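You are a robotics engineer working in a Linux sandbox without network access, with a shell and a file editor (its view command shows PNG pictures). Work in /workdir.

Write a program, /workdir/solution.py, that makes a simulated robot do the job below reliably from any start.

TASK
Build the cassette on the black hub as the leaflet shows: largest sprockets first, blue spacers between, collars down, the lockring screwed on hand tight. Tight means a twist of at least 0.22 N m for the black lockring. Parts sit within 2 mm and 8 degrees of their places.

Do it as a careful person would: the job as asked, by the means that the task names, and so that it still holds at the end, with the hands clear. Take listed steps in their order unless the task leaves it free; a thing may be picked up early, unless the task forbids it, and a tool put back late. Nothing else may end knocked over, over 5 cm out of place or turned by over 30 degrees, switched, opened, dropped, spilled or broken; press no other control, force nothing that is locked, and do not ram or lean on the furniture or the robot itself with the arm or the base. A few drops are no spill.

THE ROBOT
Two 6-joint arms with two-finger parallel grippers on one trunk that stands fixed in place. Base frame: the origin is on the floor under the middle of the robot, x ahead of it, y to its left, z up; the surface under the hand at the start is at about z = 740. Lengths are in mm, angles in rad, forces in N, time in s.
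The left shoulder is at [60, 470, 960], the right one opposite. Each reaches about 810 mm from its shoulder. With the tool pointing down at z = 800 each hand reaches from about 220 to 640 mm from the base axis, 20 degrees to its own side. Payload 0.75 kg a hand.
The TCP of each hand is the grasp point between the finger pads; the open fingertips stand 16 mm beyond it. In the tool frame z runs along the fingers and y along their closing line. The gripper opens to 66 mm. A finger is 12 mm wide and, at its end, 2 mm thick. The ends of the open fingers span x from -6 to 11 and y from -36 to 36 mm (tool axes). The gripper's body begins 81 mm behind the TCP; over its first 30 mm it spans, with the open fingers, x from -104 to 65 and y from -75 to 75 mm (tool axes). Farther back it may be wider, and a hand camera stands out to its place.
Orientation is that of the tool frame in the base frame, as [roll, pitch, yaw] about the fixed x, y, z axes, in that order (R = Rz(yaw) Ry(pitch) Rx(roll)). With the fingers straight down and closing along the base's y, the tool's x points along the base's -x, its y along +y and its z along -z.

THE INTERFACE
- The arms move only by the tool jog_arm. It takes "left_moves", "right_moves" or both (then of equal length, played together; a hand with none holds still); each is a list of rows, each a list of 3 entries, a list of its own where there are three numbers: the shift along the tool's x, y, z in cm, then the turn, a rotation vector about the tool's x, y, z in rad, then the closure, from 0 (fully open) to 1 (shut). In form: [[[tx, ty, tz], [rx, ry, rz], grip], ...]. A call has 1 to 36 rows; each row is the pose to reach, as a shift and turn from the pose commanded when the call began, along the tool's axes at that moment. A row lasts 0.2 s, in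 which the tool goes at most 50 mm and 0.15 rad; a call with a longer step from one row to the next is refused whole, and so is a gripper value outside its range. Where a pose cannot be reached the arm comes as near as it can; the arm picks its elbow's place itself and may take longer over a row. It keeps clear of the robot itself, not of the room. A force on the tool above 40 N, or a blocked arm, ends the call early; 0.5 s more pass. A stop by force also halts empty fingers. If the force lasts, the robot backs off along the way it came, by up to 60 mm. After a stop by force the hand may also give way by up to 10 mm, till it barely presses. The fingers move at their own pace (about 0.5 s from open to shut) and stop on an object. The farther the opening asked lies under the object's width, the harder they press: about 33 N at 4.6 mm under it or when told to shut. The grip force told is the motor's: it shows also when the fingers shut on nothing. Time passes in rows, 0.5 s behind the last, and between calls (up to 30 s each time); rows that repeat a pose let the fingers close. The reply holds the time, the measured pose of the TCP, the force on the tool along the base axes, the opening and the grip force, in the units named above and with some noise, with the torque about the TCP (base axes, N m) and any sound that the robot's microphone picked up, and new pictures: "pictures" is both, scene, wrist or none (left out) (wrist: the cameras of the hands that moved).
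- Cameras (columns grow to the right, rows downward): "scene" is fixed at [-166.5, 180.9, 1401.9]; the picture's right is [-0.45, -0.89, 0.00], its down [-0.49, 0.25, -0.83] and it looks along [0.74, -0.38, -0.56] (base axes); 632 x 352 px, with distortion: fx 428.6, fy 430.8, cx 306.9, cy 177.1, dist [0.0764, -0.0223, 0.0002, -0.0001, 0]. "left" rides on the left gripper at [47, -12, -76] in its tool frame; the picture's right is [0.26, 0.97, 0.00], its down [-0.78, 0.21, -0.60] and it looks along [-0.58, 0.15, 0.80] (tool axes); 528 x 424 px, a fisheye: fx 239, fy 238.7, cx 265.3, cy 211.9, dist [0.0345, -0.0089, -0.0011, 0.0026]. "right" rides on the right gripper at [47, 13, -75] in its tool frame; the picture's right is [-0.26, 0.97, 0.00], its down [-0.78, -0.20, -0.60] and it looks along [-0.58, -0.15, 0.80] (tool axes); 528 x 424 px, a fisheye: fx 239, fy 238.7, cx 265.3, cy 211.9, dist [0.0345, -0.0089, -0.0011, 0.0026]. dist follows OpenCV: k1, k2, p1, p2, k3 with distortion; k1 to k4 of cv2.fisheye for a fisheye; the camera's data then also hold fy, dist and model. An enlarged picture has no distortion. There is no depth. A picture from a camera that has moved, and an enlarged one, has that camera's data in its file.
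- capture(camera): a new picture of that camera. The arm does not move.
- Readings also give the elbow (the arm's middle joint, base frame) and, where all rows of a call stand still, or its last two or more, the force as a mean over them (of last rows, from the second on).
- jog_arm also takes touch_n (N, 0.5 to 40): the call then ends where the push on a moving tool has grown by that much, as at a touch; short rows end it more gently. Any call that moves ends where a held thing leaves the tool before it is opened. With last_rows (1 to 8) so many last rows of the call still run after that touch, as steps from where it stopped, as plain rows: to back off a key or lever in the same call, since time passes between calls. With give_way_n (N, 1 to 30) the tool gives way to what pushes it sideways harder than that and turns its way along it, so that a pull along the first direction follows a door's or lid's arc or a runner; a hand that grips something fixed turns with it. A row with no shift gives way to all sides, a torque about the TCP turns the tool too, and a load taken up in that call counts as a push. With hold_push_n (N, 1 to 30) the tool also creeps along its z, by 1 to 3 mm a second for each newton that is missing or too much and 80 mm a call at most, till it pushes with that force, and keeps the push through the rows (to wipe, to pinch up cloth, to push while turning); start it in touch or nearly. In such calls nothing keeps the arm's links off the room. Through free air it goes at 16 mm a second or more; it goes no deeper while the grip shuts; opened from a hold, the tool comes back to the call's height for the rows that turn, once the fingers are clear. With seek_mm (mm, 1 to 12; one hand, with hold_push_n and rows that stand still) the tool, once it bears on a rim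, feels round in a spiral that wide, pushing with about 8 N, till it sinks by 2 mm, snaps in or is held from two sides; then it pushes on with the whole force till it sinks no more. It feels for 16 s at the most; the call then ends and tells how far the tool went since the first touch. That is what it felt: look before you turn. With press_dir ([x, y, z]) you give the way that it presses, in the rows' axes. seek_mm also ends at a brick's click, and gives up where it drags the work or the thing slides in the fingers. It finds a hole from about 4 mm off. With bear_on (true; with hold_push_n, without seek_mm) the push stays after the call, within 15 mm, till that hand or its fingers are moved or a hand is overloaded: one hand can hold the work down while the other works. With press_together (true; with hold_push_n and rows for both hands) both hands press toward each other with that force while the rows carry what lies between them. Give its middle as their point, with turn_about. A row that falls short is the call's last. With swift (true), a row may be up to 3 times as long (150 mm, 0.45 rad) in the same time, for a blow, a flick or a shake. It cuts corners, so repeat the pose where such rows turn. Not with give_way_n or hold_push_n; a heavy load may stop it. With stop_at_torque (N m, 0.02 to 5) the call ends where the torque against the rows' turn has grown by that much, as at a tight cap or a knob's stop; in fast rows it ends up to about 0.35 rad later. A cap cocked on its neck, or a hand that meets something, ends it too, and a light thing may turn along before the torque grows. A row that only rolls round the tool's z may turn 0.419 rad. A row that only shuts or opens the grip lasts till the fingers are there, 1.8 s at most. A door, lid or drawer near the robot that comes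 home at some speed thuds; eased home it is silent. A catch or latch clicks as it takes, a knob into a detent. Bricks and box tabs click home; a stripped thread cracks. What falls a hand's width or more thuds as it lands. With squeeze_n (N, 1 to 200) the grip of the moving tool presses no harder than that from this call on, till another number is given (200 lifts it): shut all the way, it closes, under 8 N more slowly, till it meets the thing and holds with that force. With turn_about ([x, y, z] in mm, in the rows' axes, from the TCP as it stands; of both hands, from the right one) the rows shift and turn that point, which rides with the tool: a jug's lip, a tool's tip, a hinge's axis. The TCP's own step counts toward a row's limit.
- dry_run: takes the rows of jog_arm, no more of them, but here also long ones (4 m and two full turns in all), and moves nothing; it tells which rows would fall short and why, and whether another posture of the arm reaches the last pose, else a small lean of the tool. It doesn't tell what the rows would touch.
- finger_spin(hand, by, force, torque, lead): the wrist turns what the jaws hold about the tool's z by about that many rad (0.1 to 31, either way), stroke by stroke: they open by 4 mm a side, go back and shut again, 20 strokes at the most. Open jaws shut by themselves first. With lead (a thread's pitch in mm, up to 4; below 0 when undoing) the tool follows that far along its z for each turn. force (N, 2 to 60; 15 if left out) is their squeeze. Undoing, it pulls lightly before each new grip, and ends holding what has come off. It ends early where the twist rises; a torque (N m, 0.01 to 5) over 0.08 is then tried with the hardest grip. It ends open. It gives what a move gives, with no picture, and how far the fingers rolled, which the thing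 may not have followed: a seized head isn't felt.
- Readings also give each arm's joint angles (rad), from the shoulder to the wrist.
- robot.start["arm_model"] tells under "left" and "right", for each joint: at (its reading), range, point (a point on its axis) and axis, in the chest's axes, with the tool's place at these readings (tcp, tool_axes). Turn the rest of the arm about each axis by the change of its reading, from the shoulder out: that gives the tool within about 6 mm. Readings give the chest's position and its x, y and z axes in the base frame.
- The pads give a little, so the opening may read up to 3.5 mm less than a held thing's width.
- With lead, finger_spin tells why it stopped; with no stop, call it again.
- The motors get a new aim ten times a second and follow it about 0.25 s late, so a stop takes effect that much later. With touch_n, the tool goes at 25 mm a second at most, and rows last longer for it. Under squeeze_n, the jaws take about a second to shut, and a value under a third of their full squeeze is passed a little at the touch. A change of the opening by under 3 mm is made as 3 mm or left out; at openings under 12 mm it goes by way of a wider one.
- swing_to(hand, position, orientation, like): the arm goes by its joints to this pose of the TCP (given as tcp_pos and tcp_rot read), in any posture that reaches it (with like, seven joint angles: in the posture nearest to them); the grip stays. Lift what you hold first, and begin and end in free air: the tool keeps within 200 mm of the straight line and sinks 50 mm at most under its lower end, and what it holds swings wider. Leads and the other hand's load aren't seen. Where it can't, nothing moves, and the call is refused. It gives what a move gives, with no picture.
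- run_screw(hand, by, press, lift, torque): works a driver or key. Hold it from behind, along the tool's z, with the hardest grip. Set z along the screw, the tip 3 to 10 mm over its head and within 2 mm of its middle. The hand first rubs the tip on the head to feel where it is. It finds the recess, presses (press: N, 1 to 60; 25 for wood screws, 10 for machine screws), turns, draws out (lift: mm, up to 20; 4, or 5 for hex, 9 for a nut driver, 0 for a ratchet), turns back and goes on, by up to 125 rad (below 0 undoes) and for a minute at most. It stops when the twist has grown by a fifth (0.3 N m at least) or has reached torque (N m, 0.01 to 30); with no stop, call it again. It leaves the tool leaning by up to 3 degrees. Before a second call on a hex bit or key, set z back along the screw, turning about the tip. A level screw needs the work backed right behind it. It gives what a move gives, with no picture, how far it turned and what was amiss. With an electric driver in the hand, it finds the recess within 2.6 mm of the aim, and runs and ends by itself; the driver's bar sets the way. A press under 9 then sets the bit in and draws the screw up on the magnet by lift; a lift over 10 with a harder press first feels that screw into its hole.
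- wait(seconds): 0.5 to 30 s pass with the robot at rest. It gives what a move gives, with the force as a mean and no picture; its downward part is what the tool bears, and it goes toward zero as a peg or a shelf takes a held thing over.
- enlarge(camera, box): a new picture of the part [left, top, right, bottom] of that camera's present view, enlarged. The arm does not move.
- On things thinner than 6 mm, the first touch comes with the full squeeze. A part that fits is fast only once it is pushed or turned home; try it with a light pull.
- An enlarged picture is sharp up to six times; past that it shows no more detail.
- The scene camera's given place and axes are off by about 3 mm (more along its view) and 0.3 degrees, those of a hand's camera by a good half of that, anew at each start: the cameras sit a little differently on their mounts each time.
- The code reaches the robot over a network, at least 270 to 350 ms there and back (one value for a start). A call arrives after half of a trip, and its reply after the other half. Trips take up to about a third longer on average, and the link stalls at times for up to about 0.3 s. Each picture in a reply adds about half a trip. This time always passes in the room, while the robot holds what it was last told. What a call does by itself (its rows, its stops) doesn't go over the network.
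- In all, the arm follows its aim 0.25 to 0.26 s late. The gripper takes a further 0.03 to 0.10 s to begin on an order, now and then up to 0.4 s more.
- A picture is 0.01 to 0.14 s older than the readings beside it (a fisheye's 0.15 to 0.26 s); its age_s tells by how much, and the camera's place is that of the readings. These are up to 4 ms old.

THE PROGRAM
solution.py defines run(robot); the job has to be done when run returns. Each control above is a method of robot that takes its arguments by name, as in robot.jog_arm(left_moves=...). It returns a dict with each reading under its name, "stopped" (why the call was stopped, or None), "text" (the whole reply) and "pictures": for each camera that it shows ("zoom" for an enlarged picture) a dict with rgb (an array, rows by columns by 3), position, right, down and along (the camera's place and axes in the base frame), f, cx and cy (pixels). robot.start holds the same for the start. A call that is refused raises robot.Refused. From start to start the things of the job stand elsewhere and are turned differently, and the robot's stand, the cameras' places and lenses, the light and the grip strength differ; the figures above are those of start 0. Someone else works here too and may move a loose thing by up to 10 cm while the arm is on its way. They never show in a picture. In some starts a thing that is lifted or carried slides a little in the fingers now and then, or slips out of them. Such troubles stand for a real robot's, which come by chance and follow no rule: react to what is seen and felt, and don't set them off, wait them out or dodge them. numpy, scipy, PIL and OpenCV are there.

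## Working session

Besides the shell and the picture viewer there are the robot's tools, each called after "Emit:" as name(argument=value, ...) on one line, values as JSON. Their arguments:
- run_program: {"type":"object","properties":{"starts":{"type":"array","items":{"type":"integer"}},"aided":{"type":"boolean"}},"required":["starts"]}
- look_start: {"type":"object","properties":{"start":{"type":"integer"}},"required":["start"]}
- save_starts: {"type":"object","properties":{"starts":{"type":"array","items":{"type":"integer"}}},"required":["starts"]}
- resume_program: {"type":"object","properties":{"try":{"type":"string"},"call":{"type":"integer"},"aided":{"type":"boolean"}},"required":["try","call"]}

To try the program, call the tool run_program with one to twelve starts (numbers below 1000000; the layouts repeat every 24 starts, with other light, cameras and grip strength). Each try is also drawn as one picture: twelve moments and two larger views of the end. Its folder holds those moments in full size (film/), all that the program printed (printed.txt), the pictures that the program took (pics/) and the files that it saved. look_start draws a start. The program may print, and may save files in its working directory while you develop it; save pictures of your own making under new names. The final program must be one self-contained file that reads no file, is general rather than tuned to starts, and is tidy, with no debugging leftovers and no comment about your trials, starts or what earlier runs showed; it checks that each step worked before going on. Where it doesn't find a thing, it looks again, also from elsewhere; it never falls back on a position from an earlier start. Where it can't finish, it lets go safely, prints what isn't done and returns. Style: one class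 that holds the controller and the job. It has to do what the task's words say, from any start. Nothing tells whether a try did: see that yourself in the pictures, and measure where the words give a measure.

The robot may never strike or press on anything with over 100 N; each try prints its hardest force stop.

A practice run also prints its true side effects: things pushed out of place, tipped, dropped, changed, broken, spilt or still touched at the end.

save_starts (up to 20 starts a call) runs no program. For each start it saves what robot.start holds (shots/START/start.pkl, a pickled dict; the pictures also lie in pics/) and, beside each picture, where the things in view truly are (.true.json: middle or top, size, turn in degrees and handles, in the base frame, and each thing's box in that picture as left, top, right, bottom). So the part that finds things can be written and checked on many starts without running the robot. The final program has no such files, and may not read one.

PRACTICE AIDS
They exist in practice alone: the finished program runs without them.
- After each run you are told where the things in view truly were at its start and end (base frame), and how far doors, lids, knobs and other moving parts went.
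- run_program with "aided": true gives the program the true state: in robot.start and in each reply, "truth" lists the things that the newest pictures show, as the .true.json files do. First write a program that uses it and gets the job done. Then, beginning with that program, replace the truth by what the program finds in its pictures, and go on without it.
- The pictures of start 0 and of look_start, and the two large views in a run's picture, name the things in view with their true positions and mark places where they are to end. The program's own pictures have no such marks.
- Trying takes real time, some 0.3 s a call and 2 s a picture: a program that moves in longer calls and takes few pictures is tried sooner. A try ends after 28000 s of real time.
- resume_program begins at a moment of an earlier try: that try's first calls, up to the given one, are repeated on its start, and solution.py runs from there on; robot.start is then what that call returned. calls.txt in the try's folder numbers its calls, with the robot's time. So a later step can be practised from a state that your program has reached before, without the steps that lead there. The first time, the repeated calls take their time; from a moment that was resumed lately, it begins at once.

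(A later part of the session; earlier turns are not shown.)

```bash
cd /workdir && ls && wc -l src/*.py && cat build.py
```

```text
a.txt
b.txt
build.py
calls.py
core.py
dbg.py
dev.txt
dv.py
ed.py
err0.py
err1.py
fake.py
fake2.py
fit0.py
fitg.py
geo.py
hubs.py
lay.py
lib.py
lib0.py
m.py
mont.py
pics
pl.py
runs
shots
show.py
solution.py
src
src_old
src_v5
src_v6
src_v7
start0
t1.py
t2.py
t3.py
t_conf.py
t_drag.py
t_far.py
t_route.py
t_seen.py
t_side.py
t_spot.py
t_stand.py
t_why.py
tab.py
unw.py
v
x1.py
x2.py
x3.py
x4.py
x5.py
x6.py
x7.py
zz_all.py
    20 src/a_head.py
   196 src/b_geom.py
    95 src/c_cam.py
   124 src/d_bench.py
   223 src/e_parts.py
   125 src/e_shape.py
   107 src/f_fit.py
    77 src/g_spot.py
   377 src/m_job.py
   622 src/n_job.py
    53 src/z_dev.py
    31 src/zz_probe.py
  2050 total
import glob,sys
parts=sorted(glob.glob('/workdir/src/[a-y]_*.py'))
core=''.join(open(p).read() for p in parts)
open('/workdir/core.py','w').write(core+'\n\ndef say(*a): pass\ndef keep(*a, **k): pass\ndef mark(*a): pass\n')
if sys.argv[1:]==['final']:
    open('/workdir/solution.py','w').write(''.join(l for l in core.splitlines(True) if not l.rstrip().endswith('# dev')))
elif len(sys.argv)>1:
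    open('/workdir/solution.py','w').write(core+''.join(open(p).read() for p in sys.argv[1:]))
```

```bash
cd /workdir && cat src/m_job.py
```

```text
# ---------------------------------------------------------------- the robot and the job

# How far each joint hangs from its aim at rest, and how far it trails while it moves.
SAG = np.array([0.0, 0.175, 0.11, 0.0, 0.0, 0.0]) * DEG
FRICTION = np.array([0.13, 0.145, 0.09, 0.2, 0.25, 0.2]) * DEG
# Within its friction a joint creeps toward its aim, with these time constants (s).
CREEP = np.array([4.0, 35.0, 6.0, 4.0, 4.0, 4.0])
SHOULDER = np.array([0, 0.1, 0, 0, 0, 0]) * DEG
BEAR_DOWN = 15 * SHOULDER  # how much lower the shoulder aims when the fingers draw a part along
GOOD_FIT = 0.25  # the share of an outline that a picture has to confirm
STROKE = 55  # degrees that the hand turns to either side when it screws
TIGHT = 0.42  # N m at the wrist at which screwing stops
TIGHT_ENOUGH = 0.29  # N m at the wrist, whose own friction is part of it, for a grip that slips sooner
POOR_GRASP = 0.004  # the score under which a part may be drawn to a better place
MEETING_POINT = np.array([340.0, -20.0, 930.0])  # where a part changes hands


class CassetteJob:
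    """Holds the robot, what is known about the bench and the arms, and the steps of the job.

    A step that goes wrong raises InterruptedError and is tried again; RuntimeError ends the job."""

    def __init__(self, robot):
        self.robot = robot
        self.reply = robot.start
        self.errors = {hand: ERROR_MEAN.copy() for hand in SIDE}
        self.places = {}
        self.parts = cassette_parts()
        self.hub = None
        self.random = np.random.default_rng(0)
        self.arms = {}
        for hand in SIDE:
            q = read_joints(hand, robot.start)
            mount = inverse(forward(hand, q)) @ picture_pose(robot.start["pictures"][hand])
            self.arms[hand] = Record(q=q, aim=q, offset=np.zeros(6), closure=0.0, mount=mount, load=None, held=None)

    # ------------------------------------------------------------ moving

    def note(self, reply):
        self.reply = reply
        for hand, arm in self.arms.items():
            arm.q = read_joints(hand, reply)
        return reply

    def tool(self, hand):
        return true_tool(hand, self.arms[hand].q, self.errors[hand])

    def joints(self, hand, T):
        q = true_joints(hand, T, self.errors[hand])
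        if joint_margin(q) < 0.03:
            raise InterruptedError(f"a pose is out of the {hand} arm's reach")
        return q

    def opening(self, hand):
        return self.reply[hand + "_opening"]

    def lag_scale(self, hand, q, extra=1.0):
        """Friction and sag at the shoulder and the elbow grow with the weight that they bear."""
        load = self.arms[hand].load
        torques = weight_torques(hand, q, extra * load.mass if load else 0.0)
        return np.r_[1.0, np.maximum(torques, 1.0), 1.0, 1.0, 1.0]

    def resting_aim(self, hand, q):
        return q - SAG * self.lag_scale(hand, q, 1.6) - self.arms[hand].offset

    def leading_aim(self, hand, q, speed):
        """The aim at which the joints pass q at this speed."""
        band = FRICTION * self.lag_scale(hand, q)
        return self.resting_aim(hand, q) + np.clip(CREEP * speed, -band, band)

    def fix_aim(self, hand, aim):
        """Gives the arm an absolute aim, so that later relative rows start from a known one."""
        T, self.arms[hand].aim = forward(hand, aim), aim
        self.note(self.robot.swing_to(hand=hand, position=T[:3, 3].tolist(), like=np.insert(aim, 2, 0).tolist(),
                                      orientation=Rotation.from_matrix(T[:3, :3]).as_euler("xyz").tolist()))

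    def play(self, hand, aims, **options):
        """Sends the arm through these joint aims, with more put between those too far apart for one row."""
        arm = self.arms[hand]
        fine = [aim for a, b in zip([arm.aim] + aims, aims) for aim in in_rows(hand, a, b)]
        for k in range(0, len(fine), 24):
            steps = [inverse(forward(hand, arm.aim)) @ forward(hand, aim) for aim in fine[k:k + 24]]
            rows = [[(step[:3, 3] / 10).tolist(), rotvec(step).tolist(), arm.closure] for step in steps]
            reply = self.note(self.robot.jog_arm(**{hand + "_moves": rows}, **options))
            arm.aim = fine[k:k + 24][-1]
            trouble = reply["stopped"] or next((key for key in reply if "out of reach" in key), None)
            if trouble:
                self.fix_aim(hand, self.resting_aim(hand, arm.q))
            self.check_loads()
            if trouble:
                raise InterruptedError(trouble)

    def check_loads(self):
        for hand, arm in self.arms.items():
            part = arm.load
            if part and self.opening(hand) < 0.25:
                arm.load, part.state = None, "lost"
                part.pose = blend(part.pose, self.tool(hand) @ arm.held, 0.3)
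                raise InterruptedError(f"the {part.name} left the fingers")
            if part:
                part.pose = self.tool(hand) @ arm.held

    def follow(self, hand, path, rest=True):
        """Makes the joints themselves run through path, a pose a row."""
        arm = self.arms[hand]
        speeds = np.diff([arm.q] + path, axis=0) / 0.2
        aims = [self.leading_aim(hand, q, speed) for q, speed in zip([arm.q] + path, [speeds[0], *speeds])]
        self.play(hand, aims + ([aims[-1], self.resting_aim(hand, path[-1])] if rest else []))

    def swing(self, hand, q):
        """Goes to q along a straight line of the joints, starting and ending gently."""
        start = self.arms[hand].q
        poses = [forward(hand, start + (q - start) * share) for share in np.linspace(0, 1, 9)]
        steps = [inverse(a) @ b for a, b in zip(poses, poses[1:])]
        longest = max(max(np.linalg.norm(s[:3, 3]) / 36, np.linalg.norm(rotvec(s)) / 0.125) for s in steps)
        count = int(max(8 * longest, np.abs(q - start).max() / 0.14)) + 1
        shares = np.cumsum(np.r_[0.3, 0.7, np.ones(count - 1), 0.6, 0.25, 0.08])
        self.follow(hand, [start + (q - start) * share / shares[-1] for share in shares])

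    def glide(self, hand, goal, step, rest=True):
        """Takes the tool straight to goal, by so many mm a row."""
        start = self.tool(hand)
        off = inverse(start) @ goal
        count = int(max(np.linalg.norm(off[:3, 3]), 200 * np.linalg.norm(rotvec(off))) / step) + 1
        self.follow(hand, [self.joints(hand, blend(start, goal, (k + 1) / count)) for k in range(count)], rest)

    def creep(self, hand, goal):
        """One step of feedback on the joint readings toward the joints goal; it learns where the joints hang."""
        arm = self.arms[hand]
        before, band = arm.q, FRICTION * self.lag_scale(hand, goal)
        miss = goal - before
        limit = band * np.where(np.abs(miss) > 0.2 * DEG, 0.95, 0.7)
        lead = np.clip(miss * (CREEP - 1) / 3, -limit, limit)
        self.play(hand, [self.resting_aim(hand, goal) + lead])
        arm.offset += np.r_[1, 0, 1, 1, 1, 1] * 0.15 * np.clip((arm.q - before) * CREEP - miss - lead, -band, band)

    def settle(self, hand, goal, point, sideways, heights, lift=0.0, tries=12):
        """Creeps till this point of the tool is within sideways mm of where the pose goal puts it, and within
        heights above that.  With lift, the shoulder alone keeps the tool so many mm higher."""
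        q, aim = self.joints(hand, goal), carry(goal, point)
        rise = carry(true_tool(hand, q - SHOULDER, self.errors[hand]), point) - aim
        for k in range(tries):
            miss = carry(self.tool(hand), point) - aim
            across = np.linalg.norm(miss - rise * miss[2] / rise[2])
            if across < sideways + 0.025 * k and heights[0] < miss[2] < heights[1]:
                break
            self.creep(hand, q - SHOULDER * lift / rise[2])
        say('    settled', k, across, miss[2])  # dev

    def rest(self, hand):
        self.play(hand, [self.resting_aim(hand, self.arms[hand].q)] * 2)

    def grip(self, hand, width, squeeze=200):
        """Opens or shuts the fingers while the arm rests where it is; returns the opening."""
        arm = self.arms[hand]
        arm.closure = float(np.clip(1 - width / OPEN_WIDTH, 0, 1))
        self.play(hand, [self.resting_aim(hand, arm.q)] * 3, squeeze_n=squeeze)
        return self.opening(hand)

    # ------------------------------------------------------------ keeping clear of things

    def body(self, hand, q):
        """Balls that cover the arm at the joints q, with its load."""
        arm = self.arms[hand]
        balls = arm_balls(hand, q, self.errors[hand], self.opening(hand))
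        if not arm.load:
            return balls
        return np.vstack([balls, part_balls(arm.load, true_tool(hand, q, self.errors[hand]) @ arm.held)])

    def things(self, but=None, hub=True):
        """What stands on the bench: the slabs, the parts, and the hub with what is on it."""
        balls = [[[*carry(self.hub, (0, 0, -z)), r] for z, r in ((10, 20), (40, 28), (75, 26), (120, 35)) if hub or z > 99]]
        balls += [part_balls(part, part.pose) for part in self.parts if part is not but
                  and (part.state in ("home", "found") or part.state == "fitted" and hub)]
        return Record(balls=np.vstack(balls), boxes=bench_boxes(self.places, self.parts),
                      front=leaflet_front(self.places, self.parts))

    def obstacles(self, hand):
        return beside(self.things(), self.body(OTHER[hand], self.arms[OTHER[hand]].q))

    def route(self, hand, goal):
        """The stops of a short, low and near way to the joints goal that keeps clear of things."""
        others, start = self.obstacles(hand), self.arms[hand].q
        ends = [clearance(self.body(hand, q), others) - 3 for q in (start, goal)]

        def shortfall(stops, limit):
            path = [a + (b - a) * share for a, b in zip(stops, stops[1:])
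                    for share in np.linspace(0, 1, 4 + int(np.abs(b - a).max() / 0.05))]
            lack = 0.0
            for q in self.random.permutation(path):
                wanted = min(20, ends[0] + 50 * np.abs(q - start).max(), ends[1] + 50 * np.abs(q - goal).max())
                lack = max(lack, wanted - clearance(self.body(hand, q), others))
                if lack > limit:
                    break
            return lack

        def clear_of(q, up, back):
            return np.clip(q + np.r_[0, -(up + back) / 550, back / 350, 0, 0, 0], *(JOINT_RANGE + (0.1, -0.1)).T)

        def effort(stops):
            held = self.arms[hand].held[:3, 3] if self.arms[hand].load else np.zeros(3)
            far, _, high = np.max([carry(forward(hand, a + (b - a) * share), held) for a, b in zip(stops, stops[1:])
                                   for share in np.linspace(0, 1, 5)], 0)
            return far / 50 + high / 100 + (0.3 + np.abs(np.diff(stops, axis=0) * (3, 3, 2, 1, 1, 1)).max(1)).sum()

        middle, park = (start + goal) / 2, self.park_joints(hand)
        vias = [[clear_of(q, up, back) for q in via] for up in (20, 50, 90, 130, 170, 230) for back in (0, 80, 180)
                for via in ([goal], [start], [middle], [start, goal], [start, middle, goal])]
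        vias += [[], [park], [clear_of(start, 80, 0), park, clear_of(goal, 80, 0)]]
        ways = sorted(([start] + via + [goal] for via in vias), key=effort)
        best, least = ways[0], np.inf
        for stops in ways:
            lack = shortfall(stops, least)
            if lack < least:
                best, least = stops, lack
            if lack <= 0:
                break
        if least > 0: say('  route lacks', hand, least, len(best), np.array(ends))  # dev
        return best[1:]

    def travel(self, hand, goal):
        self.arms[hand].offset = np.zeros(6)
        if np.abs(goal - self.arms[hand].q).max() > 0.03:
            for q in self.route(hand, goal):
                self.swing(hand, q)

    @staticmethod
    def park_joints(hand):
        return joints_for(hand, shift(300, -420 * SIDE[hand], 1080) @ POINT_DOWN)

    def park(self, hand):
        self.travel(hand, self.park_joints(hand))

    def ease(self, hand, T, others, opening):
        """Up to 1, how comfortably the arm holds the tool at T; below 0 if it cannot."""
        q = true_joints(hand, T, self.errors[hand])
        if joint_margin(q) < 0.15:
            return -1.0
        room = clearance(np.delete(arm_balls(hand, q, self.errors[hand], opening), FINGER_TIPS, 0), others)
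        margin = min(joint_margin(q), JOINT_RANGE[1, 1] - q[1])
        return min(margin / 0.7, np.interp(room, (-23, -8, 0, 15), (-1, 0, 0.03, 1))) * (1 - 0.05 * np.abs(q[3::2]).sum())

    # ------------------------------------------------------------ looking

    def look(self, hand):
        arm = self.arms[hand]
        arm.lens = make_view(self.robot.capture(camera=hand)["pictures"][hand], hand, arm.q)
        return self.placed(arm.lens)

    def placed(self, view):
        view.T = true_camera(view, self.errors[view.hand])
        mask_fingers(view, [corners for hand in SIDE for corners in finger_corners(self.tool(hand), self.opening(hand))])
        return view

    def zoom(self, hand, point, radius):
        """An enlarged picture of the ball of this radius about point."""
        arm = self.arms[hand]
        T = self.tool(hand) @ nudged(arm.mount, self.errors[hand][14:20])
        sight = unit(point - T[:3, 3])
        across = unit(np.cross(sight, T[:3, 1]))
        ring = level(np.arange(8) * np.pi / 4)[:, :2] @ [across, np.cross(sight, across)]
        pixels = project(arm.lens, point + radius * ring, T)
        size = np.array(arm.lens.rgb.shape[1::-1])
        box = np.r_[np.clip(pixels.min(0), 0, size - 40), np.clip(pixels.max(0), 40, size)]
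        picture = self.robot.enlarge(camera=hand, box=[int(round(v)) for v in box])["pictures"]["zoom"]
        return self.placed(make_view(picture, hand, arm.q, arm.lens.balance))

    def camera_joints(self, hand, point, sight, distance, above, step):
        """All joints that put the camera so far from point, looking along sight, with point above the picture's middle."""
        sight = unit(sight)
        across = unit(np.cross(sight, (0.3, 0.2, 0.1)))
        eye = pose(np.c_[across, np.cross(sight, across), sight], point - distance * sight)
        to_tool = turn((-above, 0, 0)) @ inverse(self.arms[hand].mount)
        options = [true_joints(hand, eye @ turn_z(angle * DEG) @ to_tool, self.errors[hand]) for angle in range(0, 360, step)]
        return [q for q in options if joint_margin(q) > 0.12 and abs(q[3]) < 2]

    def viewpoint(self, hand, point, sights, distance):
        """Joints at which the camera looks at point along one of these sights, the earlier ones preferred."""
        others, now, options = self.obstacles(hand), self.arms[hand].q, []
        for k, sight in enumerate(sights):
            for q in self.camera_joints(hand, point, sight, distance, 22 * DEG, 15):
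                room = clearance(self.body(hand, q), others)
                if joint_margin(q) > 0.2 and room > 15:
                    options.append((q, min(joint_margin(q), 0.55) + min(room, 35) / 100 - 0.3 * k / len(sights)
                                    - 0.06 * np.abs(q - now).max()))
        return max(options, key=second, default=(None, 0))[0]

    def aim_camera(self, hand, point, sights, distance):
        q = self.viewpoint(hand, point, sights, distance)
        if q is None:
            raise InterruptedError(f"the {hand} camera has no room to look")
        self.travel(hand, q)

    @staticmethod
    def slant_sights(hand, point, lean, first=0):
        out = outward(hand, point)
        return [lean * level(out + (first + a) * DEG) - UP for a in (0, 30, -30, 60, -60, 100, -100)]

    # ------------------------------------------------------------ finding the things on the bench

    def overview(self, names):
        """Looks over the bench, from one place after another, till one picture shows these slabs."""
        for x, y, z in ((350, -140, 1080), (400, -60, 1120), (330, -220, 1100), (300, -100, 1150)):
            self.swing("right", self.joints("right", shift(x, y, z) @ POINT_DOWN))
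            view = self.look("right")
            places = find_slabs([view])
            if all(name in places for name in names):
                return view, places
        raise InterruptedError("the boards and the hub's foot are not all to be seen")

    def survey(self):
        """Finds the board, the holder and the hub's foot, and calibrates each arm on them."""
        self.swing("left", self.park_joints("left"))
        view, self.places = self.overview(SLABS)
        views = [view]
        adjust_bench(views, self.places, self.errors, (12, 8, 5, 3))
        for hand, name in (("right", "board"), ("left", "holder")):
            point = np.r_[(self.places["foot"][:2] + self.places[name][:2]) / 2, TABLE_Z]
            out = level(outward(hand, point))
            side = np.cross(UP, out) * SIDE[hand]
            for lean, sideways, distance, roll in ((0.3, 0, 340, 0), (0.5, 0.5, 340, 1.3), (1.1, 0, 340, 0.2),
                                                   (0.5, -0.5, 340, -1.3), (0.15, 0, 300, -2.2)):
                options = self.camera_joints(hand, point, lean * out + sideways * side - UP, distance, 18 * DEG, 6)
                if options:
                    self.swing(hand, min(options, key=lambda q: abs(q[5] - roll) + 0.4 * abs(q[3])))
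                    views.append(self.look(hand))
                    align_view(views[-1], self.places)
                    counts = adjust_bench(views, self.places, self.errors, (8, 4, 2.5))
            self.swing(hand, self.park_joints(hand))
            say('survey', hand, [tuple(c.values()) for c in counts])  # dev
            own = [count for view, count in zip(views, counts) if view.hand == hand]
            if sum(count[name] >= 15 and count["foot"] >= 8 for count in own) < 3:
                raise InterruptedError(f"the pictures of the {name} do not agree")
        for name in ("board", "holder"):
            self.put_slab(name, self.places[name])

    def put_slab(self, name, place):
        self.places[name] = place
        for part in self.parts:
            if part.slab == name and part.state == "home":
                part.pose = slab_pose(place) @ part.home

    def find_slab(self, name):
        """Looks for a slab that is no longer where it was."""
        for hand in SIDE:
            self.park(hand)
        view, places = self.overview([name])
        old = self.places[name]
        place = np.r_[places[name][:2], old[2] + wrap(places[name][2] - old[2], np.pi)]
        self.put_slab(name, fit_slab(view, name, place))
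        say('slab', name, self.places[name] - old)  # dev

    def find_hub(self):
        """Measures the top of the freehub and the direction of its ribs."""
        self.hub = slab_pose(self.places["foot"]) @ shift(0, 0, HUB_HEIGHT)
        top = self.hub[:3, 3]
        rounds, ribs = hub_outlines()
        for first in (0, 40, -40):
            self.aim_camera("right", top, self.slant_sights("right", top, 0.75, first), 150)
            view = self.zoom("right", top - 10 * UP, 36)
            T = match(view, rounds, deeper(view, self.hub, np.arange(-9, 9.1, 1.5)), 10)
            T = match(view, ribs, [T @ turn_z(k * DEG) for k in range(-20, 20, 2)], 0.4)
            T, share = refine([view], np.vstack([rounds, ribs]), T, [2, 2, 2, 0, 0, 0.05])
            say('hub', T[:3, 3], (inverse(self.hub) @ T)[:3, 3], rotvec(inverse(self.hub) @ T) / DEG, share)  # dev
            if share > 0.45:
                self.hub = T
                return
        raise InterruptedError("the freehub is not to be seen over its foot")

    def see_hub(self, view, covers):
        """The hub's pose as this view shows it behind these covers and the parts on it, and how well it fits."""
        view.covers = covers + [part_cover(part, part.pose) for part in self.parts if part.state == "fitted"][-3:]
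        outline = np.vstack(hub_outlines())
        T = match(view, outline, deeper(view, self.hub, np.arange(-6, 6.1, 2)), 9)
        return refine([view], outline, T, [2, 2, 2, 0.001, 0.001, 0.001])
```

```bash
cd /workdir && sed -n 1,330p src/n_job.py
```

```text
    # ------------------------------------------------------------ searching for a part

    def look_from(self, point, sights, distance):
        """The hand whose camera can look at point along one of its sights, and its joints; the other hand parks."""
        for hand in sorted(SIDE, key=lambda hand: np.linalg.norm(point - shoulder(hand))):
            self.park(OTHER[hand])
            q = self.viewpoint(hand, point, sights(hand), distance)
            if q is not None:
                return hand, q
        return None, None

    def sightings(self, part):
        """Views and poses that may show the part: on the hub and all over the bench, each place from three sides."""
        last, top = part.pose[:3, 3], self.hub[:3, 3]
        cells = [np.array([x, y, TABLE_Z + 5.0]) for x, y in product((-70, 0, 70), repeat=2)]
        stations = [(*last[:2], 0)] + list(product((300, 470, 640), range(-540, 301, 200), [0]))
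        areas = [([top - 20 * UP], 190)] + [([station + cell for cell in cells], 270) for station in stations]
        visits = [(np.linalg.norm((np.mean(points, 0) - last)[:2]) + 70 * k, points, distance, lean, first)
                  for points, distance in areas for k, (lean, first) in enumerate(((0.3, 0), (0.7, -70), (0.7, 70)))]
        for _, points, distance, lean, first in sorted(visits, key=lambda visit: visit[0]):
            middle = np.mean(points, 0)
            hand, q = self.look_from(middle, lambda hand: self.slant_sights(hand, middle, lean, first)
                                     + self.slant_sights(hand, middle, lean + 0.4), distance)
            for point in sorted(points, key=lambda point: np.linalg.norm(point - last)) if hand else []:
                self.park(OTHER[hand])
                self.travel(hand, q)
                view = self.zoom(hand, point + 15 * UP, part.radius + 50)
                for other in self.parts:
                    if other is not part and other.state in ("home", "found"):
                        mask_part(view, other)
                T, share = spot(view, part, point, 45)
                say('  spot', point, T[:3, 3], T[:3, 2], share)  # dev
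                keep(view, 'spot', part, T if share > 0.22 else None)  # dev
                if share > GOOD_FIT + 0.03:
                    yield view, T

    def confirm(self, part, first_view, T):
        """The part's pose in a nearer picture from another side, or None if that does not show it."""
        centre, normal = T[:3, 3], T[:3, 2]
        before = unit(centre - first_view.T[:3, 3])
        sights = [unit(lean * level(a * DEG) - UP) for lean in (0.3, 0.65, 1.1) for a in range(0, 360, 30)]
        sights = sorted((sight for sight in sights if sight @ before < 0.93 and abs(sight @ normal) > 0.45),
                        key=lambda sight: abs(abs(sight @ normal) - 0.85) + 0.5 * sight[2])
        hand, q = self.look_from(centre, lambda hand: sights, 180)
        if hand is None:
            return T
        self.travel(hand, q)
        view, plate = self.zoom(hand, centre, part.radius + 16), T @ shift(0, 0, part.rim)
        T, share = max((close_in(view, part, guess) for guess in (plate, mirrored(first_view, plate))), key=second)
        say('  confirm', T[:3, 3], T[:3, 2], share)  # dev
        keep(view, 'confirm', part, T)  # dev
        return T if share > GOOD_FIT + 0.05 else None

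    def search(self, part):
        """Finds a part that was dropped or moved."""
        for view, rough in self.sightings(part):
            T = self.confirm(part, view, rough)
            if T is None:
                continue
            part.state, part.pose, part.tried = "found", T, []
            on_hub = inverse(self.hub) @ T
            if (np.linalg.norm(on_hub[:2, 3]) < 4 and on_hub[2, 2] > 0.995
                    and on_hub[2, 3] - part.height / 2 < max(-3, part.bottom + 2)):
                self.count_as_fitted(part, 40 * DEG * round(np.arctan2(on_hub[1, 0], on_hub[0, 0]) / (40 * DEG)))
            return
        raise RuntimeError(f"the {part.name} is nowhere to be seen")

    # ------------------------------------------------------------ picking a part up

    def best_heading(self, part, T):
        """The turn about the hub, in steps of one spline, that suits the grasp T best, with its ease."""
        others, opening = self.things(part, hub=False), 10 if part.hand == "left" else 2 * part.radius
        turns = [(a, self.ease(part.hand, self.hub @ shift(0, 0, -5) @ turn_z(a) @ T, others, opening))
                 for a in np.arange(0, 360, 40 if part.teeth else 10) * DEG]
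        above = shift(0, 0, self.hover_gap(part) + 12 + part.height / 2)
        return max(((a, ease) for a, ease in turns if ease > 0 and joint_margin(
            true_joints(part.hand, self.hub @ above @ turn_z(a) @ T, self.errors[part.hand])) > 0.08),
            key=second, default=(0.0, -1.0))

    def best_grasp(self, part, where, hand, grasps, others, least=0.0):
        """The grasp that suits the hand best, both with the part at where and at the hub, and its score."""
        best, detour = None, 0.1 if hand == part.hand else 0.2
        for grasp in grasps:
            T, own = where @ grasp.T, grasp.own and hand == part.hand
            worth = grasp.worth * 0.3 ** sum(alike(T, U, 25) for U in part.tried)
            if worth * (1.2 if own else detour) <= least:
                continue
            here = self.ease(hand, T, others, grasp.spread)
            if worth * here * (1.2 if own else detour) <= least:
                continue
            tips = finger_points(T @ pose(p=2.2 * grasp.press * unit(grasp.back)), (grasp.width, grasp.spread))
            here = min(here, self.ease(hand, T @ pose(p=grasp.back), others, grasp.spread),
                       clearance(tips, others) / 2.5)
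            score = worth * here * detour
            if own and worth * here * 1.2 > least:
                grasp.at_hub = grasp.at_hub or self.best_heading(part, grasp.T)[1]
                score = max(score, worth * (min(here, grasp.at_hub) + 0.2 * here * grasp.at_hub))
            if score > least:
                best, least = grasp, score
                grasp.here = here  # dev
        return best, least

    def look_close(self, part, hand, grasp):
        """Measures the part from beside the place where the fingers start toward it.  False if it is not there."""
        ready, others = part.pose @ grasp.T @ pose(p=grasp.back), self.obstacles(hand)
        poses = [ready, ready @ shift(15, 0, -15)]
        if grasp.kind == "face":
            poses = [ready @ shift(0, SIDE[hand] * y, -back) for y in (90, -110, 60, -80) for back in (0, 30)]
        eases = [min(self.ease(hand, T, others, grasp.spread), 0.4) - 0.03 * k for k, T in enumerate(poses)]
        for k in np.argsort(eases)[::-1][:2]:
            if eases[k] < -0.2 and grasp.kind == "face":
                break
            self.travel(hand, self.joints(hand, poses[k]))
            view = self.zoom(hand, part.pose[:3, 3], part.radius + 12)
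            guesses = [part.pose]
            if part.state == "held":
                held = self.arms[OTHER[hand]].held
                guesses += [part.pose @ inverse(held) @ pivoted(held, a * DEG) for a in range(-45, 46, 10)]
            guesses = [T for guess in guesses for T in deeper(view, guess, (0, -5, 5, -10, 10))]
            tilt = 0.05 if part.state != "home" else 0.002 if part.slab == "board" else 0.01
            found, share = either_side(view, part, *find_part(view, part, guesses, 13, 20, [2, 2, 2, tilt, tilt]))
            say('  close', (inverse(part.pose) @ found)[:3, 3], rotvec(inverse(part.pose) @ found) / DEG, share)  # dev
            keep(view, 'close', part, found)  # dev
            if share > GOOD_FIT:
                if part.state == "home":
                    self.put_slab(part.slab, self.places[part.slab] + np.r_[(found - part.pose)[:2, 3], 0])
                if part.state == "held":
                    self.arms[OTHER[hand]].held = inverse(self.tool(OTHER[hand])) @ found
                part.pose = found
                return True
        return False

    def reach(self, hand, goal, grasp):
        """Moves the tool to goal along the grasp's way in."""
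        tips = (0, 0, FINGER_END)
        self.glide(hand, goal @ pose(p=grasp.back), 12)
        self.glide(hand, goal @ pose(p=(3 + grasp.press) * unit(grasp.back)), 4)
        if grasp.press:
            self.settle(hand, goal, tips, 0.7, (3, 7), 5)
        self.settle(hand, goal, tips, 0.7, (-2, 2) if grasp.kind == "face" else (-0.6, 0.6))

    def take(self, part, hand, planned, others):
        """Moves the open fingers onto the part, near the pose planned, and shuts them."""
        near = [grasp for grasp in part.grasps if alike(part.pose @ grasp.T, planned, 25)]
        arm, grasp = self.arms[hand], self.best_grasp(part, part.pose, hand, near, others)[0]
        if grasp is None:
            raise InterruptedError(f"there is no room to grip the {part.name} as planned")
        say('  take', hand, grasp.kind, grasp.own, grasp.press, grasp.worth, grasp.here, grasp.at_hub)  # dev
        goal = part.pose @ grasp.T
        part.tried.append(goal)
        if abs(self.opening(hand) - grasp.spread) > 3:
            self.grip(hand, grasp.spread)
        self.reach(hand, goal, grasp)
        opening = self.grip(hand, 0)
        say('  gripped', opening, self.reply[hand + '_gripper_force'], (inverse(goal) @ self.tool(hand))[:3, 3], self.reply[hand + '_ft_force'])  # dev
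        if not 0.6 * grasp.width - 0.8 < opening < grasp.width + 4:
            self.let_go(hand, grasp.spread, grasp.back)
            raise InterruptedError(f"the fingers missed the {part.name}")
        arm.load, arm.held = part, inverse(self.tool(hand)) @ part.pose
        part.state, part.holder, part.grasp, part.tried, part.tries = "held", hand, grasp, [], 0

    def let_go(self, hand, opening, back):
        self.arms[hand].load = None
        self.grip(hand, opening)
        self.glide(hand, self.tool(hand) @ pose(p=back), 4)

    def best_hand(self, part, where, grasps, least=0.0):
        """The hand and the grasp that suit the part best where it rests, and their score."""
        best = None, None
        for hand in (part.hand, OTHER[part.hand]):
            grasp, least = self.best_grasp(part, where, hand, grasps, self.things(part), least)
            best = (hand, grasp) if grasp else best
        return *best, least

    def drag_steps(self, part, least):
        """Free shifts of the part to where its grasp scores over least or, with no grasp, toward an arm; best first."""
        others, steps = self.things(part), []
        allowed = overlap(part, part.pose, others) + 6
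        for way, length in product(level(np.arange(0, 360, 20) * DEG), (25, 50, 80)):
            path = [pose(p=share * length * way) @ part.pose for share in np.linspace(0, 1, 7)]
            if all(overlap(part, T, others) < allowed for T in path):
                score = min(self.best_hand(part, levelled(path[-1]), part.grasps[::5], least)[2], 5 * POOR_GRASP)
                before, after = (min(np.linalg.norm(T[:3, 3] - shoulder(hand)) for hand in SIDE) for T in path[::6])
                if score > least or not least and before - after > 10:
                    steps.append((length * way, score * (1 - length / 300) + 1e-6 * (before - after)))
        return [step for step, _ in sorted(steps, key=second, reverse=True)]

    def plan_drag(self, part, least):
        """The hand, the hook and the tool's shift for the best of these shifts that an arm can make."""
        others = self.things(part)

        def score(hand, hook, step):
            return self.best_grasp(part, pose(p=step) @ part.pose, hand, [hook], others)[1]

        options = [(hand, hook) for hand, hook in product(SIDE, hooks(part)) if score(hand, hook, np.zeros(3)) > 0]
        for step in self.drag_steps(part, least):
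            best, most = None, 0.0
            for hand, hook in options:
                pull = step + hook.slack * unit(step)
                if all(score(hand, hook, share * pull) > most for share in (1, 0, 0.33, 0.67)):
                    best, most = (hand, hook, pull), min(score(hand, hook, share * pull) for share in (1, 0, 0.33, 0.67))
            if best:
                return best
        return None

    def drag(self, part, hand, hook, step):
        """Draws the part over the bench with the shut fingers."""
        say('  drag', hand, hook.worth, (part.pose @ hook.T)[:3, 2], (part.pose @ hook.T)[:3, 0], step)  # dev
        self.park(OTHER[hand])
        self.grip(hand, 36)
        planned = part.pose
        seen, part.state = self.look_close(part, hand, hook), "lost"
        if seen:
            goal = pose(p=(part.pose - planned)[:3, 3]) @ planned @ hook.T
            self.grip(hand, 0)
            self.reach(hand, goal, hook)
            self.arms[hand].offset -= BEAR_DOWN
            self.glide(hand, pose(p=step) @ goal, 3)
            self.arms[hand].offset += BEAR_DOWN
            say('  dragged', (self.tool(hand) - pose(p=step) @ goal)[:3, 3], self.reply[hand + '_ft_force'])  # dev
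            part.pose = pose(p=step) @ part.pose
            self.lift(hand, 30)

    def fetch(self, part):
        """Picks the part up from where it rests."""
        part.tries += 1
        for looked_again in (False, True):
            hand, grasp, score = self.best_hand(part, part.pose, part.grasps)
            awkward = grasp is None or score < POOR_GRASP and part.tries % 3 == 0
            plan = awkward and part.state == "found" and self.plan_drag(part, 2 * score)
            if plan:
                self.drag(part, *plan)
                raise InterruptedError(f"the {part.name} lay where it could not be gripped")
            if grasp is None:
                part.state = "lost"
                raise InterruptedError(f"there is no room to grip the {part.name}")
            say('  grasp', hand, grasp.kind, grasp.own, grasp.press, grasp.worth, grasp.here, grasp.at_hub, score * 100)  # dev
            planned = part.pose @ grasp.T
            part.tried.append(planned)
            self.park(OTHER[hand])
            self.grip(hand, grasp.spread)
            seen = self.look_close(part, hand, grasp)
            part.tried.pop()
            if seen:
                break
            if looked_again or part.state == "found":
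                part.state = "lost"
                raise InterruptedError(f"the {part.name} is not in its place")
            self.find_slab(part.slab)
        rise = 30 if part.state == "home" and part.slab == "board" else 55
        self.take(part, hand, planned, self.things(part))
        self.lift(hand, rise)

    def lift(self, hand, rise):
        """Raises the tool, and draws it in as far as the arm's reach asks."""
        inward = -level(outward(hand, self.tool(hand)[:3, 3]))
        goals = [pose(p=rise * UP + step * inward) @ self.tool(hand) for step in (0, 10, 25)]
        self.glide(hand, max(goals, key=lambda T: min(0.1, joint_margin(true_joints(hand, T, self.errors[hand])))), 6)

    # ------------------------------------------------------------ changing hands

    def can_slide(self, part):
        """Whether the part is held so that it can be slid on the hub."""
        tool = inverse(self.arms[part.holder].held)
        tips = carry(tool, [(x, 0, FINGER_END) for x in np.linspace(*FINGER_EDGES, 5)])
        bore_free = part.hand == "right" or np.linalg.norm(tips[:, :2], axis=1).min() > 19
        return part.holder == part.hand and part.grasp.own and bore_free and self.best_heading(part, tool)[1] > 0

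    def beside_hand(self, part, hand, q):
        return beside(self.things(), arm_balls(hand, q, self.errors[hand], self.opening(hand)))

    def hand_over(self, part):
        """Passes the part to the other hand, in the air between the arms."""
        giver, taker = part.holder, OTHER[part.holder]
        arm, given, things = self.arms[giver], part.grasp, self.things()
        grasps = [grasp for grasp in part.grasps if grasp.own and taker == part.hand or grasp.kind == "face"]
        plan, score = None, 0.0
        for R in Rotation.random(500, self.random).as_matrix():
            T = pose(R, MEETING_POINT) @ inverse(arm.held)
            if self.ease(giver, T, things, self.opening(giver)) > 0.55:
                q = self.joints(giver, T)
                grasp, score = self.best_grasp(part, T @ arm.held, taker, grasps, self.beside_hand(part, giver, q), score)
                plan, score = ((q, grasp), 1.1 * score) if grasp else (plan, score)
        if plan is None:
            raise InterruptedError(f"the {part.name} cannot change hands")
        q, grasp = plan
        say('  meeting', taker, grasp.kind, grasp.own, grasp.worth, grasp.here, grasp.at_hub, score, q / DEG)  # dev
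        self.park(taker)
        self.grip(taker, grasp.spread)
        self.travel(giver, q)
        self.rest(giver)
        planned = part.pose @ grasp.T
        if not self.look_close(part, taker, grasp):
            raise InterruptedError(f"the {part.name} is not to be seen in the fingers")
        self.take(part, taker, planned, self.beside_hand(part, giver, arm.q))
        self.let_go(giver, given.spread, given.back)
        self.park(giver)

    def put_down(self, part):
        """Lays the held part on a free place of the bench, as flat as the grasp allows."""
        hand, things, options = part.holder, self.things(), []
        tool = inverse(self.arms[hand].held)
        for R in Rotation.random(3000, self.random).as_matrix():
            height = part.radius * np.hypot(*R[2, :2]) + part.height / 2
            T = pose(R, (self.random.uniform(270, 420), self.random.uniform(-350, 250), TABLE_Z + height + 1))
            if (self.ease(hand, T @ tool, things, self.opening(hand)) > 0.4
                    and clearance(part_balls(part, shift(0, 0, 25) @ T) + (0, 0, 0, 15), things) > 0):
                options.append((T @ tool, -height))
        if not options:
            raise RuntimeError(f"there is no room to put the {part.name} down")
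        goal = max(options, key=second)[0]
        self.park(OTHER[hand])
        self.travel(hand, self.joints(hand, shift(0, 0, 25) @ goal))
        self.glide(hand, goal, 2)
        part.state = "lost"
        self.let_go(hand, part.grasp.spread, part.grasp.back)

    # ------------------------------------------------------------ sliding a part on

    @staticmethod
    def hover_gap(part):
        """How far over the hub's top the held part leaves the camera a view of it."""
        return 30 if part.kind == "lockring" else 14

    def over_hub(self, part, gap):
        """The tool's pose that holds the part in line with the splines, its underside gap mm over the hub's top."""
        return part.target @ shift(0, 0, gap + part.height / 2) @ inverse(self.arms[part.hand].held)

    def offset(self, part):
```

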